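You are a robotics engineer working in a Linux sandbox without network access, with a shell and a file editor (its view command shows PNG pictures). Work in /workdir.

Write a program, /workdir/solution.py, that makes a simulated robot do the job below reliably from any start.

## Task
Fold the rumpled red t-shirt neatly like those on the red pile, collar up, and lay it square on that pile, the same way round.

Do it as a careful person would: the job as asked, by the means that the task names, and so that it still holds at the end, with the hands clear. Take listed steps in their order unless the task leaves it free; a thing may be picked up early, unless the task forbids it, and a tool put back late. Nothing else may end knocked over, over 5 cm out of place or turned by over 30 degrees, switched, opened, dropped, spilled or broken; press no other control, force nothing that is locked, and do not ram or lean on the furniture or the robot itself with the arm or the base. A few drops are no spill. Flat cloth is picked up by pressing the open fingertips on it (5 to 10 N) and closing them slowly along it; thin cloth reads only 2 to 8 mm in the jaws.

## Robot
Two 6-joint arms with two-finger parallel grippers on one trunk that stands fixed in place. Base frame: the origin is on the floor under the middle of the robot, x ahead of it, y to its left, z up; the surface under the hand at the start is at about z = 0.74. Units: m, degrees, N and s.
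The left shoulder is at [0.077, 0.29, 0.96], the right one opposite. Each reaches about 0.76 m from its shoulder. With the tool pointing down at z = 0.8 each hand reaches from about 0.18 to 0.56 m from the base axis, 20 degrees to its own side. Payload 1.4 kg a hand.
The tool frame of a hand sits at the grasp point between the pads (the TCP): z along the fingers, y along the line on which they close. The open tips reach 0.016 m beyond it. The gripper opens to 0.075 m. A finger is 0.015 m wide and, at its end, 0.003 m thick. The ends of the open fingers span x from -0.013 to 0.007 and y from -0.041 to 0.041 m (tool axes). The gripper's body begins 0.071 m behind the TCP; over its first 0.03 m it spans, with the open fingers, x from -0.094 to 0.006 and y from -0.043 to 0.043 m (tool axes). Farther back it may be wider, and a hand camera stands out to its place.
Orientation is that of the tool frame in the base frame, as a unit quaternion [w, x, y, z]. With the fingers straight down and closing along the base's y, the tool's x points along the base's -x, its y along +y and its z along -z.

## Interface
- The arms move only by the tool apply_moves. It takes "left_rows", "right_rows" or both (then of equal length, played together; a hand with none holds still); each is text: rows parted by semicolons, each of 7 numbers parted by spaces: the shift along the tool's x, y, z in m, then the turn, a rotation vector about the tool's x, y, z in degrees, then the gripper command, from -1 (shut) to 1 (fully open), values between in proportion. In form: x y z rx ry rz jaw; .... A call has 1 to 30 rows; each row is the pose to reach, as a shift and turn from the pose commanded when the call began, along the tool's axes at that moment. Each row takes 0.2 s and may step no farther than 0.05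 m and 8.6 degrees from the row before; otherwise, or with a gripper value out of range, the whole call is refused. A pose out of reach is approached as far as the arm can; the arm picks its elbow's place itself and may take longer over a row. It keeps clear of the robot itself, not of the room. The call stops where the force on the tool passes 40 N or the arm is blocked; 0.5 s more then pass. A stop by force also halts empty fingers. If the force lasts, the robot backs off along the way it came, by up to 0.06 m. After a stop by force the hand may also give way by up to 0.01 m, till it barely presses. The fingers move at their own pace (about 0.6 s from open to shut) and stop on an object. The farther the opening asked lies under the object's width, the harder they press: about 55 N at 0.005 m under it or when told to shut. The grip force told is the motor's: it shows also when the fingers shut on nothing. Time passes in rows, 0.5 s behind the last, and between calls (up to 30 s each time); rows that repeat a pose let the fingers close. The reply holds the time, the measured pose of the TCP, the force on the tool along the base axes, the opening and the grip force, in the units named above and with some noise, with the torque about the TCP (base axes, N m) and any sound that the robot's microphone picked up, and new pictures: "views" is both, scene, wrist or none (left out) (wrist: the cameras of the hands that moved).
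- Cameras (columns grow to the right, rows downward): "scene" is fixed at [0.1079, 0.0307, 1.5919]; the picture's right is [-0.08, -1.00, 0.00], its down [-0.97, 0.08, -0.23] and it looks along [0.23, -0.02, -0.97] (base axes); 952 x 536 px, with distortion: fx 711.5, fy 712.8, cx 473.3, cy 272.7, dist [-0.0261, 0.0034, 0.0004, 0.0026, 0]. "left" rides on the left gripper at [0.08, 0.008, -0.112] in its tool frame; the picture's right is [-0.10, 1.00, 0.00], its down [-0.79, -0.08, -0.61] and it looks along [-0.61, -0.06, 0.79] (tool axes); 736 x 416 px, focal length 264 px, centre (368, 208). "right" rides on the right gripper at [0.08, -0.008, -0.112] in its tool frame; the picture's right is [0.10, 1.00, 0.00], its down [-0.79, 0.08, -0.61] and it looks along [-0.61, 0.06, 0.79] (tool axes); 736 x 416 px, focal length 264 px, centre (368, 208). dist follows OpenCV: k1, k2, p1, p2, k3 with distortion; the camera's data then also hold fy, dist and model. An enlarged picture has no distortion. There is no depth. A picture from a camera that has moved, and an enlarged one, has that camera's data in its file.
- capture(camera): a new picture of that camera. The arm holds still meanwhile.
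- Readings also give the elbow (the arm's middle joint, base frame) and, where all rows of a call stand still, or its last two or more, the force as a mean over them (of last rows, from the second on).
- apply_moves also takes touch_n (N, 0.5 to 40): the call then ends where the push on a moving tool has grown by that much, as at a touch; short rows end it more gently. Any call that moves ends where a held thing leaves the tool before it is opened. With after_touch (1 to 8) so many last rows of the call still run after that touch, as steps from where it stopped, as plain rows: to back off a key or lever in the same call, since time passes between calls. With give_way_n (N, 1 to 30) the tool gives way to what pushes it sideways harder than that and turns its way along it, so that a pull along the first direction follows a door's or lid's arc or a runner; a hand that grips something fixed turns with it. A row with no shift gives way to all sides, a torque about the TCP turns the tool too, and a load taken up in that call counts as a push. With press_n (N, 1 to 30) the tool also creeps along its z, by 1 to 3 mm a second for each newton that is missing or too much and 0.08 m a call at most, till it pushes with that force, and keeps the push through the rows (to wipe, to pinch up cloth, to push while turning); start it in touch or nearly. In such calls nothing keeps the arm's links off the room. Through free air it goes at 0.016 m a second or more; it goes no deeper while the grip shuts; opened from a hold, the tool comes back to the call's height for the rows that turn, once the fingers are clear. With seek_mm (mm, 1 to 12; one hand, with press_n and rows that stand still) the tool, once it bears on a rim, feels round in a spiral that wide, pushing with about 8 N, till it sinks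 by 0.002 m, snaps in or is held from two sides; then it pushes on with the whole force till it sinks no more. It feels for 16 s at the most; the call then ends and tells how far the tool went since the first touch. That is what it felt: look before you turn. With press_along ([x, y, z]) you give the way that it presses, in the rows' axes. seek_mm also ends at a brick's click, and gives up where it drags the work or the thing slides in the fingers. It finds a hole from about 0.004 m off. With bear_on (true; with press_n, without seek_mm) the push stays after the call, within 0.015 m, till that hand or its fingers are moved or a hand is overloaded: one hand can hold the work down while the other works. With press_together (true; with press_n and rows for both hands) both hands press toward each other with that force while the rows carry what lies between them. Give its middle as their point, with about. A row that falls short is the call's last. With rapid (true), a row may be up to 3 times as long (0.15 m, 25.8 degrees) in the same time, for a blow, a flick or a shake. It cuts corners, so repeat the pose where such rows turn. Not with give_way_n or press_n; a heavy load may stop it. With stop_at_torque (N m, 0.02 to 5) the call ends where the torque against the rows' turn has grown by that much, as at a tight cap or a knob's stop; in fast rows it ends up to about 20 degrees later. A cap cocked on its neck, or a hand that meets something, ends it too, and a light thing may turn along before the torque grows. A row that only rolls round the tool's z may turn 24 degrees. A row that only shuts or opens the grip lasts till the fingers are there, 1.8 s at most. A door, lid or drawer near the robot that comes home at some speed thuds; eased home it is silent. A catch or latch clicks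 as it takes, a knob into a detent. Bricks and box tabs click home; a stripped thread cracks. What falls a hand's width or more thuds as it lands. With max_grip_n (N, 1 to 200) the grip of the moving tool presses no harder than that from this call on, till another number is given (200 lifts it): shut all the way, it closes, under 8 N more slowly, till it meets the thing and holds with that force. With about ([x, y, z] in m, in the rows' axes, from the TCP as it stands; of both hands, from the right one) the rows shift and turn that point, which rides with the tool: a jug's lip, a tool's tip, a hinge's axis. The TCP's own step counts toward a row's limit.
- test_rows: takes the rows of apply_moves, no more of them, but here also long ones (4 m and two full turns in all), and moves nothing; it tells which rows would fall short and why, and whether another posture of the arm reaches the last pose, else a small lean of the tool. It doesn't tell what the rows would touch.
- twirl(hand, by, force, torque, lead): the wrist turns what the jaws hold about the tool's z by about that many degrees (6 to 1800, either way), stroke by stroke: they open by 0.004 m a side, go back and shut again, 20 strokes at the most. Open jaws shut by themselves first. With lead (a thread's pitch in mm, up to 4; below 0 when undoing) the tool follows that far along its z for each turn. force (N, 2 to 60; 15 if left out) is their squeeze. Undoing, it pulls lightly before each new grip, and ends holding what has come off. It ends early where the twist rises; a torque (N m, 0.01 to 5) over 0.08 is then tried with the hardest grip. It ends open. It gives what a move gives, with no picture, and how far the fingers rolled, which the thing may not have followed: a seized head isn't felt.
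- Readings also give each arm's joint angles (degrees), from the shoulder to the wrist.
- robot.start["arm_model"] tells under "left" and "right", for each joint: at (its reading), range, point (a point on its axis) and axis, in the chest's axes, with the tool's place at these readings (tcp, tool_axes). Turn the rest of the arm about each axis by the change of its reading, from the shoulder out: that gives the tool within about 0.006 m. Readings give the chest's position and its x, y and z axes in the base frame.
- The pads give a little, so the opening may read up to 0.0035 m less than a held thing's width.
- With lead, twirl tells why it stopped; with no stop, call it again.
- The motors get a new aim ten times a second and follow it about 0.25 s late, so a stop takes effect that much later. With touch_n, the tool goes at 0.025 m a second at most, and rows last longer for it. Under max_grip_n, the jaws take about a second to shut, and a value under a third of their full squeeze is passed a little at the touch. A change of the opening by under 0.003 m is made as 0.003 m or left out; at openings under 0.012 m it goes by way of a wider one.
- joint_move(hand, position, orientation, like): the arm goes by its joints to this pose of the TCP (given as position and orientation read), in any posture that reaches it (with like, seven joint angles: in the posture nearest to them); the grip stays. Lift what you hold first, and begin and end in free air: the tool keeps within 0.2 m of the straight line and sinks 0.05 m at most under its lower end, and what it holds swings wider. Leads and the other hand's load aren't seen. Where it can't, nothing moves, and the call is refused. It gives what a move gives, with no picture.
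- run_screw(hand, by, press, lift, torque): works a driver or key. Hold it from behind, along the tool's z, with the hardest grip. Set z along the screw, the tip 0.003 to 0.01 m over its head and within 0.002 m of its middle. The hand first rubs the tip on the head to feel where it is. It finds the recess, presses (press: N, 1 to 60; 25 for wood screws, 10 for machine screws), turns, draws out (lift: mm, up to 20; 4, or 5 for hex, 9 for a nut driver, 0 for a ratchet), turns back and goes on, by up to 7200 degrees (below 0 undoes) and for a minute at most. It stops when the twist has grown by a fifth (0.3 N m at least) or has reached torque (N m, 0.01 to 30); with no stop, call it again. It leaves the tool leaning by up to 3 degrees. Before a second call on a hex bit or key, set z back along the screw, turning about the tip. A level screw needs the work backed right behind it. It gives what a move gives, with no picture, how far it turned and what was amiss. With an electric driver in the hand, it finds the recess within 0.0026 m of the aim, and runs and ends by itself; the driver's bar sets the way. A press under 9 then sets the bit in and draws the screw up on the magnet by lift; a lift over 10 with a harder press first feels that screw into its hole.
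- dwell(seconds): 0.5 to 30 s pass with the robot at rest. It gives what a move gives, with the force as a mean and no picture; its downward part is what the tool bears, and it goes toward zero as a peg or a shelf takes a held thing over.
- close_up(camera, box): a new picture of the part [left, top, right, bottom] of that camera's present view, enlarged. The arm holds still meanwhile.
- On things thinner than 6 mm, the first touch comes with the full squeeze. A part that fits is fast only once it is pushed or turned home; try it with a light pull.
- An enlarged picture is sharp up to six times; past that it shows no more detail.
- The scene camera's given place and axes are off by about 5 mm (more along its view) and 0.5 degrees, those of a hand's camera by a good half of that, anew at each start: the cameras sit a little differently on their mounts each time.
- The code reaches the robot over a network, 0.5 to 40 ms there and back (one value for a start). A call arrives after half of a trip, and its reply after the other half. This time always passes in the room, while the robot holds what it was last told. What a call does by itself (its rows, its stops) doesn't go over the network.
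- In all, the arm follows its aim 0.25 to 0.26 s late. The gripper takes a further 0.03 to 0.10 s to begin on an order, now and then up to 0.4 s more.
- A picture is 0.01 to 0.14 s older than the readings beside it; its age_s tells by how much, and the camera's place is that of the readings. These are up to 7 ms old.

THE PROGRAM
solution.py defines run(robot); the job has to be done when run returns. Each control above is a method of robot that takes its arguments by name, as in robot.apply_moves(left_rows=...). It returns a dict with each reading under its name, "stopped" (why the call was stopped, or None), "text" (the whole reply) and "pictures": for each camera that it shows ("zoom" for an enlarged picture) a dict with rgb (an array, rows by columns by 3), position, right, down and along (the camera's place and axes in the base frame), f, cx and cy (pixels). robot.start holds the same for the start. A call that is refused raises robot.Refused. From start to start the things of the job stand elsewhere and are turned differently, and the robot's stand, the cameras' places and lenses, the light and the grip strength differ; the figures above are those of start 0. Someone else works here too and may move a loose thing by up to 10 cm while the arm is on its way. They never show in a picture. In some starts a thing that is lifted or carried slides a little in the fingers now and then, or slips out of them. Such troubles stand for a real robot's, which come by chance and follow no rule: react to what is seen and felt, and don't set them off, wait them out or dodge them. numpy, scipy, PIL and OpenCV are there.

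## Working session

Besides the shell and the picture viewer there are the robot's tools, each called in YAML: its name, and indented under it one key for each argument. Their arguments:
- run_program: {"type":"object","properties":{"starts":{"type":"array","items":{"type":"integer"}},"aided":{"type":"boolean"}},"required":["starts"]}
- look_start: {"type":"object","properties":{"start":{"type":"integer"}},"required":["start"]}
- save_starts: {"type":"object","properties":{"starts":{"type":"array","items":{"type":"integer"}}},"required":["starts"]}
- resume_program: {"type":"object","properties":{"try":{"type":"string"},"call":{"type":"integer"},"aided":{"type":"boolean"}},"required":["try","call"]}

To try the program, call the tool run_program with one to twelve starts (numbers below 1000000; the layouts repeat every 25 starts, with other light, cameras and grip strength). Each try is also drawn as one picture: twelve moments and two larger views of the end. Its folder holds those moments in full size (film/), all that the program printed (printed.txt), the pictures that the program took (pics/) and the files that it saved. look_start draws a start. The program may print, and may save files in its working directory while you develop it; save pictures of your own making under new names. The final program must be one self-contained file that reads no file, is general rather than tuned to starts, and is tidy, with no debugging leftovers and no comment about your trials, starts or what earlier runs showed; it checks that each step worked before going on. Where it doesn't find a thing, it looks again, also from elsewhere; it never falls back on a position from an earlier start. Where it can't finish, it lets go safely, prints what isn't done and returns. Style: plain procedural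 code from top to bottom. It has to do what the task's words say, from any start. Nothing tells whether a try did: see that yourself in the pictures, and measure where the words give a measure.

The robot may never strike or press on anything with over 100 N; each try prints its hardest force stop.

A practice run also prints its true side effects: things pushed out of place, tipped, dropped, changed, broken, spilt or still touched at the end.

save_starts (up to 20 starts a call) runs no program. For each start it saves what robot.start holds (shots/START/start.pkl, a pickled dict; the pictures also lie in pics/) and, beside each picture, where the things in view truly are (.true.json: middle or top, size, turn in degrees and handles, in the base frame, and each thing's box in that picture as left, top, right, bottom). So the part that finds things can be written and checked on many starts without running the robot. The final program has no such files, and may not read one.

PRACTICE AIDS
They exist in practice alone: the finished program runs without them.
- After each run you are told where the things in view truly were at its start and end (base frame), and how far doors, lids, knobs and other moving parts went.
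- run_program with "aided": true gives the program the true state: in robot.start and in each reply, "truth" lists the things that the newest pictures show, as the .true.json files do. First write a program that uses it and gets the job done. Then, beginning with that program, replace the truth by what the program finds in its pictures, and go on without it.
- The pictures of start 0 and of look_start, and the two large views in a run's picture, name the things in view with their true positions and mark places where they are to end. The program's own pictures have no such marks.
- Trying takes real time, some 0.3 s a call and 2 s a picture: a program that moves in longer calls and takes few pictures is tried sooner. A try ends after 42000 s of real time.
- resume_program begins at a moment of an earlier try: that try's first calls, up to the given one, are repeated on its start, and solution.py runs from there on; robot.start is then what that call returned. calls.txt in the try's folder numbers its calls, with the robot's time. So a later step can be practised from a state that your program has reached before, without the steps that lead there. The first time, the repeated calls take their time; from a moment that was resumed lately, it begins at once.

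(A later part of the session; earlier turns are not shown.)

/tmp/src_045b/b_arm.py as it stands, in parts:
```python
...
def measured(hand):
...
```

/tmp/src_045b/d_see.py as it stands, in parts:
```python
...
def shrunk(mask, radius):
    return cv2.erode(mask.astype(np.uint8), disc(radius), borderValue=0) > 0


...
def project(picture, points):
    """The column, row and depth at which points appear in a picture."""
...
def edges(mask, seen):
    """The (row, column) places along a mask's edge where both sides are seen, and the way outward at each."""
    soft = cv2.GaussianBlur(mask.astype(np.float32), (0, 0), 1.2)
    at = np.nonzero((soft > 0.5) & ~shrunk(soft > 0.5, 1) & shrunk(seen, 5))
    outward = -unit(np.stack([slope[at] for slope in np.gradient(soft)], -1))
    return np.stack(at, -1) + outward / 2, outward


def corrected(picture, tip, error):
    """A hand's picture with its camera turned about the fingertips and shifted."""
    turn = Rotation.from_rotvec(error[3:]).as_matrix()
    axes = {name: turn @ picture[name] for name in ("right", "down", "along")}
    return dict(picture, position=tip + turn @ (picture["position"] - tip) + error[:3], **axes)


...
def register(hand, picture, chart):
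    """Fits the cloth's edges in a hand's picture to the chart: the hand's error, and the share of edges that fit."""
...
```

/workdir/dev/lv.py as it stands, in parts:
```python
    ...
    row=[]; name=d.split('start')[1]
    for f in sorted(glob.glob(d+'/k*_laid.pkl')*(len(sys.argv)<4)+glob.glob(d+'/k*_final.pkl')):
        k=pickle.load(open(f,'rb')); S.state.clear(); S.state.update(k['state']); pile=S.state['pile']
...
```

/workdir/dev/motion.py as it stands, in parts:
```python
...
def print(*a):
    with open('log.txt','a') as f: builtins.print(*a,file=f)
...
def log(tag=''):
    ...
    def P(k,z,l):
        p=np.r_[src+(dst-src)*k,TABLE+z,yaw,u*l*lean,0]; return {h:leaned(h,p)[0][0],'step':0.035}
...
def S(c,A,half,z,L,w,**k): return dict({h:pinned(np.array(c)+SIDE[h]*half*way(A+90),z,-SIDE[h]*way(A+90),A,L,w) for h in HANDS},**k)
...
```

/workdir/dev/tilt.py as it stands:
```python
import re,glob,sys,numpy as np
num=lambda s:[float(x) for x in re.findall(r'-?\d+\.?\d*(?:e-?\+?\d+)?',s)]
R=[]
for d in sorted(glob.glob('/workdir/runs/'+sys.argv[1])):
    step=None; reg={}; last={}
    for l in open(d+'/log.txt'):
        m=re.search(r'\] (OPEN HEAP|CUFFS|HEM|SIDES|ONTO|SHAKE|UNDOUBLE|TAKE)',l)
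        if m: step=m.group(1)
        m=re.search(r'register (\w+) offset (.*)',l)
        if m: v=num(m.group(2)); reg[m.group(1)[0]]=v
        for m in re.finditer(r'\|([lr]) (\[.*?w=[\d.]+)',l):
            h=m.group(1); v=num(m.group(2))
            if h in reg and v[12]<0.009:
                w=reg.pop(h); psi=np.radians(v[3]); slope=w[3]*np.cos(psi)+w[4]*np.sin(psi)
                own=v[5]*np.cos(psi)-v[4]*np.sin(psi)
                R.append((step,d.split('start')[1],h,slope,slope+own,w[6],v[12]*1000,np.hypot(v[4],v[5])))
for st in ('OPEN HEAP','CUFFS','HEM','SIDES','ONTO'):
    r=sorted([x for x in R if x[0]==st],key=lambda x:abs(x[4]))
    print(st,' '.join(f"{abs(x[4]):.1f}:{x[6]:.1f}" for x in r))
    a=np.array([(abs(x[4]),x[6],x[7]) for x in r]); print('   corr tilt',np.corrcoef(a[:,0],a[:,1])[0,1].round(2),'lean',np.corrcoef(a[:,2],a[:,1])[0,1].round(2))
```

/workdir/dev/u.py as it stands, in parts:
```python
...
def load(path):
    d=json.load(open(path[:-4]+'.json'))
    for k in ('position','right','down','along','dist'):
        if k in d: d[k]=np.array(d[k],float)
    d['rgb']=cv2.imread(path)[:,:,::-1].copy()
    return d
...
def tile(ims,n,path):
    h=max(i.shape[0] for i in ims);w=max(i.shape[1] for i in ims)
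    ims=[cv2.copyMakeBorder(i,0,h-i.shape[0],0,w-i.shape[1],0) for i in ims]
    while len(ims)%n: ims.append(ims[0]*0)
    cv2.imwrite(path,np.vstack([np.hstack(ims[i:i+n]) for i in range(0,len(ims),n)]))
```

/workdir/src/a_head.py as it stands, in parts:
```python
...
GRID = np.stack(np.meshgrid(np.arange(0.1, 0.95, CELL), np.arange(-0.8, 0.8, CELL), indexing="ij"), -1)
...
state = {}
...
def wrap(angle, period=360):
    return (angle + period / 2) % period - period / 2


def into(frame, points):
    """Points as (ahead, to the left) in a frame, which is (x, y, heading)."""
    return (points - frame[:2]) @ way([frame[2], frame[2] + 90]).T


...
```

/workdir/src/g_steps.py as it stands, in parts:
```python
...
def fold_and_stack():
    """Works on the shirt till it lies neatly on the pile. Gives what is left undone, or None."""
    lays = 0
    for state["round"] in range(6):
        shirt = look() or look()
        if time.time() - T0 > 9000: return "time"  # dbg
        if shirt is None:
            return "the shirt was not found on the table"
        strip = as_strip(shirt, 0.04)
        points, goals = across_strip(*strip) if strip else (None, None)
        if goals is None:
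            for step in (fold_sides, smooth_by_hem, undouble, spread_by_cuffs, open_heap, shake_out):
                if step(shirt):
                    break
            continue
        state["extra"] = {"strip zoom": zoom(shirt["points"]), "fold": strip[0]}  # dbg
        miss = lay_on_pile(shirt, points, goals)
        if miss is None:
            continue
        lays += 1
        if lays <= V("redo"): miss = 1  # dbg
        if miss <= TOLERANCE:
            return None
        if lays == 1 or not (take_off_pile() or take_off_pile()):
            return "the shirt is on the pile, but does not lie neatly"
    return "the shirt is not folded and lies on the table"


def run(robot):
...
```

```bash
cd /workdir && cat > dev/tilt2.py <<'E'
import re,glob,sys,numpy as np
sys.path.insert(0,'/workdir'); import solution as S
num=lambda s:[float(x) for x in re.findall(r'-?\d+\.?\d*(?:e-?\+?\d+)?',s)]
A=[]
for d in sorted(glob.glob('/workdir/runs/'+sys.argv[1])):
    L=open(d+'/log.txt').read().split('\n')
    ii=[i for i,l in enumerate(L) if '] SIDES' in l]
    if not ii: continue
    j=[k for k in range(ii[0],len(L)) if 'strip?' in L[k]]
    if not j: continue
    j=j[0]; reg={}; pins={'l':[],'r':[]}; prev={}
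    for l in L[ii[0]:j]:
        m=re.search(r'register (\w+) offset (.*)',l)
        if m: reg[m.group(1)[0]]=num(m.group(2))
        for m in re.finditer(r'\|([lr]) (\[.*?w=[\d.]+)',l):
            h=m.group(1); v=num(m.group(2))
            if h in reg and v[12]<0.009 and prev.get(h,1)>0.009: pins[h].append(v)
            prev[h]=v[12]
    if not pins['l']: continue
    cands=[num(L[i].split('SIDES')[1]) for i in ii if i<j]
    v=min(cands,key=lambda v:np.hypot(v[3]-pins['l'][0][0],v[4]-pins['l'][0][1])); fr=np.array(v[:3]); P={'l':S.into(fr,np.array(v[3:5])),'r':S.into(fr,np.array(v[5:7]))}
    up=max(P,key=lambda h:P[h][0]); side=np.sign(P[up][1])
    fl=[l for l in L[:ii[0]] if 'flat?' in l]; n0=num(fl[-1].split('flat?')[1])[1] if fl else 0
    w=num(re.search(r'widths (\[.*?\])',L[j]).group(1)); nk=re.search(r'neck (\[.*?\])',L[j]); 
    if not nk: continue
    nk=num(nk.group(1)); f=num(L[j].split('strip?')[1]); hull=S.into(np.array(f[:3]),np.array(f[3:5]))[1]
    held=np.mean(w[-3:-1])/2-side*nk[1]; aim=side*(P[up][1]-n0)
    p=pins[up][0]; r=reg[up]; psi=np.radians(p[3]); slope=(r[3]+p[5])*np.cos(psi)+(r[4]-p[4])*np.sin(psi); slope*=np.sign(np.cos(psi-np.radians(fr[2])))*-side
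    print(d.split('start')[1].rjust(5),up,int(side),'aim %3.0f held %3.0f diff %3.0f | hull %3.0f w %3.0f'%(aim*1e3,held*1e3,(held-aim)*1e3,(w[7]/2-side*hull)*1e3,w[7]*1e3),'outer lower by %4.1f'%slope,'askew %3.0f'%(side*S.wrap(p[3]-fr[2],180)),'lean %2.0f'%np.hypot(p[4],p[5]),[round(q[12]*1e3,1) for q in pins[up]],'fit',r[6], 'flip' if abs(S.wrap(p[3]-fr[2]))>90 else '')
    A.append((held-aim,slope,side*S.wrap(p[3]-fr[2],180),side))
print(np.corrcoef(np.array(A).T)[0].round(2),np.mean(A,0),np.std(A,0))
E
python3 dev/tilt2.py '04[03456]_*'
```

```text
  201 l -1 aim  84 held  85 diff   1 | hull  94 w 163 outer lower by  0.2 askew  14 lean 42 [3.6] fit 0.93 
  204 l 1 aim  83 held  94 diff  11 | hull 101 w 183 outer lower by  1.8 askew -14 lean 43 [3.2] fit 1.0 
  205 l 1 aim  84 held  86 diff   2 | hull  99 w 191 outer lower by  2.8 askew -14 lean 38 [3.1] fit 0.89 
  211 l 1 aim  82 held  88 diff   6 | hull  98 w 188 outer lower by  0.8 askew  -0 lean 31 [3.1] fit 1.0 
  212 l -1 aim  83 held 100 diff  17 | hull  91 w 160 outer lower by  2.9 askew  15 lean 37 [3.4] fit 0.99 
  300 l -1 aim  79 held  85 diff   6 | hull  82 w 169 outer lower by -0.7 askew  -1 lean 37 [3.3] fit 0.95 
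  302 l -1 aim  78 held  81 diff   3 | hull  78 w 158 outer lower by  1.0 askew  -1 lean 43 [3.2] fit 0.96 
  309 r -1 aim  78 held 111 diff  33 | hull 112 w 202 outer lower by  0.2 askew -45 lean 41 [2.5, 2.2, 2.2] fit 1.0 
  401 l -1 aim  78 held  73 diff  -5 | hull  82 w 169 outer lower by  0.6 askew  -1 lean 37 [3.2] fit 0.99 
  405 l 1 aim  78 held  82 diff   4 | hull  90 w 168 outer lower by  1.2 askew -14 lean 43 [3.6] fit 1.0 
  411 l 1 aim  78 held 169 diff  91 | hull 147 w 316 outer lower by  1.6 askew   0 lean 31 [3.3] fit 1.0 
  504 l 1 aim  78 held  84 diff   5 | hull  86 w 170 outer lower by  3.0 askew -14 lean 42 [4.0] fit 1.0 
  512 l -1 aim  78 held  89 diff  11 | hull  86 w 170 outer lower by  2.5 askew  -1 lean 31 [3.2] fit 1.0 
  513 l -1 aim  78 held  83 diff   6 | hull  98 w 158 outer lower by  0.2 askew  -0 lean 37 [3.2, 0.0] fit 0.94 
  608 l 1 aim  78 held  82 diff   4 | hull  95 w 182 outer lower by -1.1 askew  -0 lean 41 [3.4] fit 1.0 
  615 l 1 aim  78 held  76 diff  -2 | hull  80 w 188 outer lower by -1.5 askew  -0 lean 26 [2.4, 3.2] fit 1.0 
  621 l -1 aim  78 held  86 diff   8 | hull  87 w 190 outer lower by  0.3 askew  15 lean 32 [2.0, 3.7] fit 1.0 
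  700 l -1 aim  75 held  69 diff  -6 | hull  76 w 155 outer lower by  0.2 askew  -1 lean 42 [3.2] fit 0.68 
  808 l 1 aim  71 held  68 diff  -3 | hull  68 w 170 outer lower by -0.1 askew   0 lean 41 [2.7, 3.4] fit 1.0 
  809 r -1 aim  71 held 105 diff  34 | hull  98 w 170 outer lower by  0.0 askew -45 lean 41 [2.1, 2.6, 2.2] fit 0.88 
  813 r -1 aim  70 held  65 diff  -5 | hull  70 w 151 outer lower by  3.2 askew -14 lean 37 [1.9, 3.4] fit 1.0 
  901 l -1 aim  74 held  70 diff  -4 | hull  70 w 149 outer lower by  1.6 askew  15 lean 36 [3.3] fit 0.93 
  905 l 1 aim  75 held  66 diff  -9 | hull  76 w 162 outer lower by  2.4 askew   1 lean 43 [2.9] fit 0.83 
 1000 r -1 aim  83 held  63 diff -21 | hull  64 w 170 outer lower by -3.5 askew -15 lean 36 [0.0, 2.7, 3.8] fit 0.98 
 1001 l -1 aim  83 held  74 diff  -8 | hull  79 w 170 outer lower by  1.7 askew  14 lean 36 [3.7] fit 0.87 
 1005 l 1 aim  83 held  79 diff  -4 | hull  80 w 159 outer lower by  1.0 askew -15 lean 43 [3.2] fit 1.0 
  911 r -1 aim  83 held  71 diff -12 | hull  74 w 169 outer lower by  1.0 askew -15 lean 42 [2.3, 3.2] fit 1.0 
  913 r -1 aim  83 held  98 diff  15 | hull  83 w 159 outer lower by  2.9 askew   0 lean 41 [2.3, 4.1] fit 1.0 
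  915 l 1 aim  83 held  87 diff   3 | hull  91 w 166 outer lower by -0.2 askew   0 lean 31 [3.2] fit 1.0 
 1100 r -1 aim  81 held  63 diff -18 | hull  75 w 168 outer lower by -1.8 askew   0 lean 42 [0.0, 2.0, 3.0, 0.0] fit 1.0 
 1122 r -1 aim  80 held 102 diff  22 | hull  97 w 155 outer lower by  2.2 askew -45 lean 41 [1.8, 3.5] fit 0.98 
 1202 l -1 aim  81 held  78 diff  -3 | hull  79 w 154 outer lower by  0.3 askew  -1 lean 42 [2.9] fit 0.9 
 1203 l 1 aim  81 held  96 diff  15 | hull  91 w 154 outer lower by  0.9 askew -30 lean 41 [2.8] fit 1.0 
 1213 r -1 aim  81 held  92 diff  11 | hull  89 w 158 outer lower by  1.6 askew   1 lean 41 [2.4, 3.8] fit 1.0 
[ 1.    0.25 -0.26  0.14] [ 0.006  0.857 -6.128 -0.235] [ 0.019  1.49  15.707  0.972]
```

```bash
cd /workdir && cat >> dev/tilt.py <<'E'
for st in ('OPEN HEAP','CUFFS','HEM','SIDES','ONTO'):
  for h in 'lr':
    r=sorted([x for x in R if x[0]==st and x[2]==h],key=lambda x:x[7]); print(st,h,' '.join(f"{x[7]:.0f}:{x[6]:.1f}" for x in r))
E
python3 dev/tilt.py '04[03456]_*' | tail -10; cat > /tmp/w.py <<'E'
import sys,glob,pickle; sys.path.insert(0,'/workdir'); sys.path.insert(0,'/workdir/dev')
import numpy as np, cv2, solution as S, u
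T=[]
for d in ['046_start1100','046_start1213','045_start913','045_start911','046_start1122','046_start1202','046_start1203','045_start915','045_start1001']:
    ks=[pickle.load(open(f,'rb')) for f in sorted(glob.glob('/workdir/runs/'+d+'/k*_aim.pkl'))[-4:-2]]
    k=max(ks,key=lambda k:k['point'][0]); S.state.clear(); S.state.update(k['state']); h=k['hand']
    e,fit=S.register(h,k['picture'],k['chart']); p=S.corrected(k['picture'],S.measured(h)[:3],e)
    im=k['picture']['rgb'][...,::-1].copy()
    cells,_=S.edges(k['chart']>=S.PALE,k['chart']!=S.UNSEEN); m=S.GRID[0,0]+cells*S.CELL
    c,r,dd=S.project(p,np.c_[m,np.full(len(m),0.746)])
    for a,b,z in zip(c,r,dd):
        if z>0.02: cv2.circle(im,(int(a),int(b)),1,(0,255,0),-1)
    c,r,_=S.project(p,np.r_[k['point'],0.746]); cv2.circle(im,(int(c),int(r)),4,(255,0,0),-1)
    cv2.putText(im,d[-4:]+h+str((e[:3]*1000).round())+str(np.degrees(e[3:]).round(1)),(42,20),0,0.6,(255,0,0),2); T.append(im[:340,40:700])
u.tile(T,3,'/workdir/pics/a.png')
E
python3 /tmp/w.py
```

```text
OPEN HEAP l 0:3.5 0:2.9 0:2.9 0:3.0 0:3.0 0:2.4 0:2.2 0:3.3 0:3.2 0:3.2 1:2.9 1:2.9 1:2.7 1:3.4 1:2.7 4:3.4 5:2.0 5:2.3 5:2.3 5:2.8 5:2.9 6:2.4 6:2.3 11:3.4 11:2.2 11:2.9 11:3.2 15:2.9 15:3.2 15:3.4 15:3.2 16:2.9 16:3.2 19:2.9 32:3.1
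OPEN HEAP r 0:3.3 0:3.3 0:3.2 0:2.6 0:3.2 0:3.4 0:3.8 0:3.9 0:2.2 0:3.8 0:3.8 0:3.2 0:3.3 0:3.1 0:2.4 1:3.4 1:3.7 1:3.8 1:3.2 1:3.1 1:4.0 1:3.6 1:3.2 1:4.3 1:3.6 5:2.3 6:1.7 6:2.6 6:2.6 6:2.6 9:3.3 9:3.5 22:5.1 37:3.8 37:2.9 42:2.9 51:3.7
CUFFS l 0:2.0 0:7.0 0:1.9 0:2.9 0:2.0 0:2.4 0:2.0 0:1.9 0:2.6 1:1.9 1:2.3 1:3.3 1:1.9 1:2.3 1:2.2 1:2.0 1:0.0 1:3.8 1:4.8 1:2.5 1:2.1 1:5.5 1:2.2 1:2.2 1:2.3 2:4.3 2:2.0 6:2.6 11:3.0 11:2.3 12:1.1 16:2.6 16:2.2 16:2.0 16:1.8
CUFFS r 15:3.9 26:2.9 26:2.7 26:2.6 26:2.0 26:2.6 26:2.1 31:2.5 31:3.6 31:2.9 32:2.3 32:1.9 32:2.1 33:2.2 33:3.2 33:3.8 33:2.2 33:3.3 36:2.4 36:2.4 37:3.2 37:2.8 39:2.0 42:2.3 42:3.9 42:2.4 42:2.8 42:1.9 42:2.7 42:2.2 42:2.5 42:2.3 43:3.5 43:2.6 44:2.6
HEM l 0:2.9 1:3.0 1:2.5 1:3.0 1:2.9 1:2.8 1:2.7 1:2.7 1:3.0 1:2.5 1:3.2 1:3.0 1:4.2 1:2.8 2:3.4 2:4.4 2:2.9 2:2.7 2:2.6 2:2.9 2:2.9 2:3.1 2:3.5 2:3.0 2:2.9 2:2.9 2:2.9 2:3.0 2:3.0 2:2.4 2:3.0 2:2.8 3:2.6 3:2.4 6:2.9 7:4.6 11:3.0 12:3.1
HEM r 0:2.8 1:3.0 1:2.9 1:3.0 1:3.5 1:2.6 1:2.3 1:2.9 1:2.9 1:2.9 1:2.2 1:3.0 1:3.1 1:3.4 1:2.2 1:2.5 1:2.9 1:3.1 2:3.0 2:2.5 2:3.0 2:4.6 2:2.2 2:3.0 2:2.9 2:3.2 2:2.4 2:2.9 2:3.4 5:2.7 5:2.8 6:4.3 6:2.6 6:2.5 11:2.6 11:3.1 16:3.0 21:2.9
SIDES l 1:3.1 5:2.4 5:2.9 5:2.0 16:3.0 16:2.3 16:3.5 16:3.0 17:0.0 22:3.8 22:2.2 22:2.6 25:4.1 26:2.4 31:3.3 31:4.0 31:3.2 31:3.1 31:3.2 32:2.0 36:3.7 36:3.3 37:3.4 37:3.3 37:3.2 37:3.2 38:3.1 41:2.8 41:3.4 41:2.7 42:3.2 42:2.9 42:3.6 42:4.0 43:3.6 43:3.2 43:3.2 43:3.2 43:2.9
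SIDES r 0:3.4 5:2.8 5:3.6 6:3.3 6:2.3 6:3.7 10:0.0 10:3.0 11:4.4 11:2.9 11:3.2 11:2.3 11:3.2 11:2.7 11:2.5 11:3.6 11:3.4 11:3.4 16:2.2 16:3.8 16:2.9 16:3.3 16:2.5 16:3.1 16:0.0 16:3.3 16:4.0 16:3.6 36:2.7 36:0.0 37:1.9 41:1.8 41:2.2 41:2.4 41:2.1 41:2.3 41:2.5 42:0.0 42:2.3
ONTO l 10:5.1 10:5.0 15:6.7 20:5.9 21:4.6 26:7.7 28:4.8 31:6.7 32:4.4 32:4.6 33:6.4 37:5.4 37:7.3 37:5.0 37:5.8 38:7.0 38:6.7 39:6.8 40:7.6 40:4.0 41:4.7 41:4.7 42:7.8 42:6.7 42:8.4 42:6.7 43:6.2 43:6.1 43:6.5 43:7.4 44:5.9 44:6.8
ONTO r 1:3.5 9:2.0 12:4.5 15:4.0 16:5.6 16:4.9 17:6.5 17:6.5 20:4.8 20:4.8 20:7.0 21:5.2 21:6.7 21:5.9 22:5.3 22:7.8 22:5.3 22:5.6 22:4.6 22:7.6 22:6.2 25:5.0 26:7.0 26:3.6 27:8.0 27:5.3 28:5.8 29:6.9 31:7.5 31:3.9 37:7.7 43:4.3
```

View /workdir/pics/a.png

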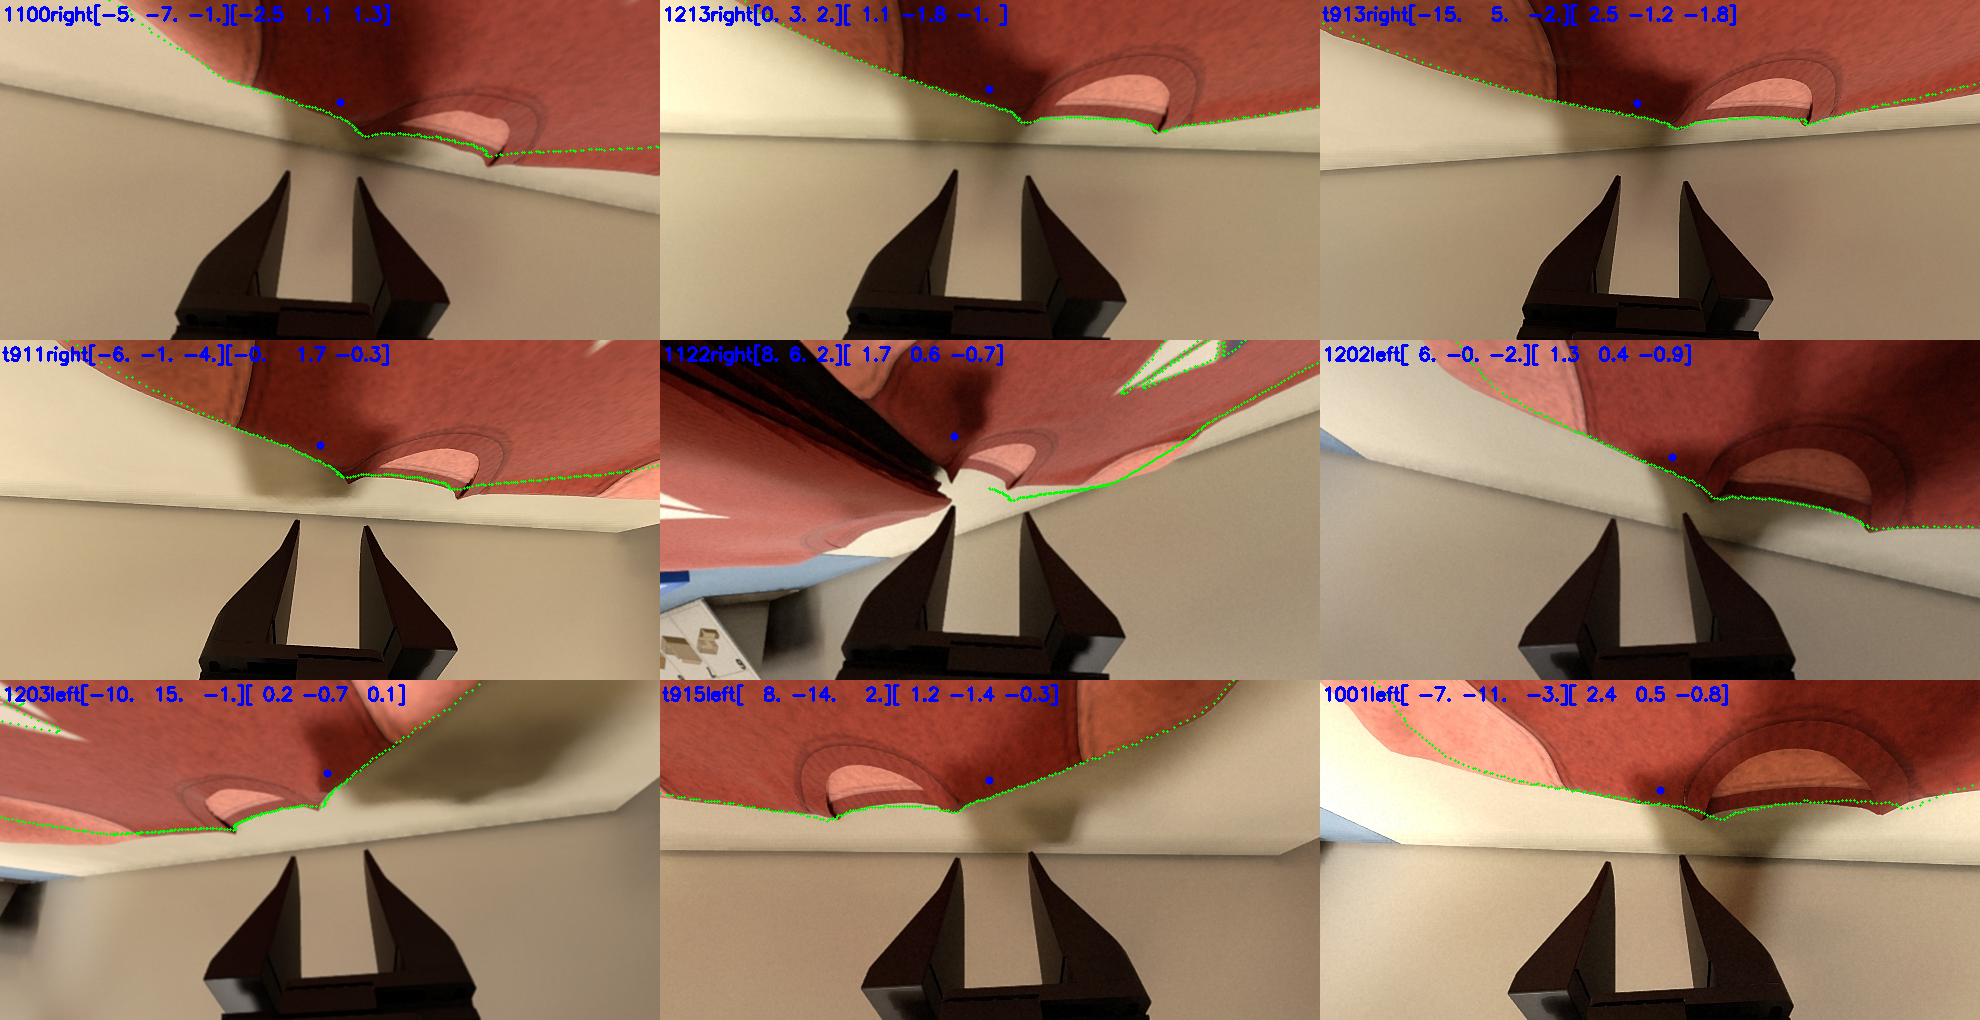

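```bash
cd /workdir && cat > dev/cv.py <<'E'
"cv.py run... : the charts that the program made"
import sys,glob,pickle; sys.path.insert(0,'/workdir'); sys.path.insert(0,'/workdir/dev')
import numpy as np, cv2, solution as S, u, lv
T=[]
for d in sys.argv[2:]:
  for f in sorted(glob.glob('/workdir/runs/'+d+'/k*_look.pkl')+glob.glob('/workdir/runs/'+d+'/k*_final.pkl')):
    k=pickle.load(open(f,'rb')); S.state.clear(); S.state.update(k['state'])
    if 'chart' in k:
        im=np.uint8([[0,0,0],[200,200,200],[160,0,0],[150,170,255],[40,40,190]])[k['chart']]
        if k['mask'] is not None: im[k['mask']&~S.shrunk(k['mask'],1)]=(0,255,0)
        c=int((S.state['table'][1]+0.8)/0.002); im=im[:360,max(c-220,0):max(c-220,0)+440][::-1,::-1].copy()
    elif k.get('strip zoom'): im=lv.top(k['strip zoom'],k['fold']+[0,0,90],0.006,440,0.00115)[40:400].copy()
    else: continue
    cv2.putText(im,f.split('start')[1][:8],(2,16),0,0.6,(255,0,0),2); T.append(im)
u.tile(T,int(sys.argv[1]),'/workdir/pics/a.png')
E
python3 dev/cv.py 4 046_start1122; awk '/SIDES/{f=1} /strip\?/{if(f)exit} f' runs/046_start1122/log.txt | tail -n +22 | dev/f 235; grep -E "line\?|flat\?" runs/046_start1122/log.txt | dev/f 200; ls runs/046_start1122/film
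```

```text
[3557|112.3] |r [.521 .132 .738] [21 38 16] e=[4 5 6] F=[8.4 9.4 .4] w=.0035 
[3602|113.0] |r [.517 .129 .762] [21 37 14] e=[-2 1 -3] F=[-6.1 -6.2 -.3] w=.0034 
[3741|115.6] |l [.218 .364 1.071] [-41 31 9] e=[3 -4 -.] F=[-.3 -2.7 -4.0] w=.0035 |r [.44 .072 1.064] [-13 29 31] e=[-3 2 -1] F=[-.3 2.1 -1.0] w=.0032 
[3777|116.3] |l [.215 .369 1.071] [-41 31 8] e=[6 -6 .] F=[2.4 -3.9 .0] w=.0035 |r [.442 .068 1.066] [-13 28 32] e=[-7 6 1] F=[-2.5 3.4 -2.5] w=.0032 
[4058|122.7] |l [.237 .382 .754] [-51 1 -1] e=[4 -2 -.] F=[.5 -1.4 1.8] w=.0035 |r [.464 .09 .75] [-8 20 11] e=[. 5 2] F=[7.0 6.4 -1.5] w=.0032 
[4100|127.0] |l [.199 .56 .959] [-8 . .] e=[-1 -. -1] F=[-.7 -2.2 -1.7] w=.0334 |r [.141 -.581 .96] [-8 . .] e=[1 -1 -.] F=[-.6 4.5 -3.2] w=.0342 
[2965|92.1] flat? [.159 .001] [.302 .315 .315 .316]
[2965|92.1] line? 1 [.19 .157 .156 .155 .149] [.167 .082 -.213 .074]
[2965|92.1] line? -1 [.179 .16 .158 .16 .151] [.147 -.08 -.219 -.074]
00_0s.png
01_9s.png
02_17s.png
03_36s.png
04_55s.png
05_66s.png
06_87s.png
07_98s.png
08_116s.png
09_135s.png
10_151s.png
11_165s.png
```

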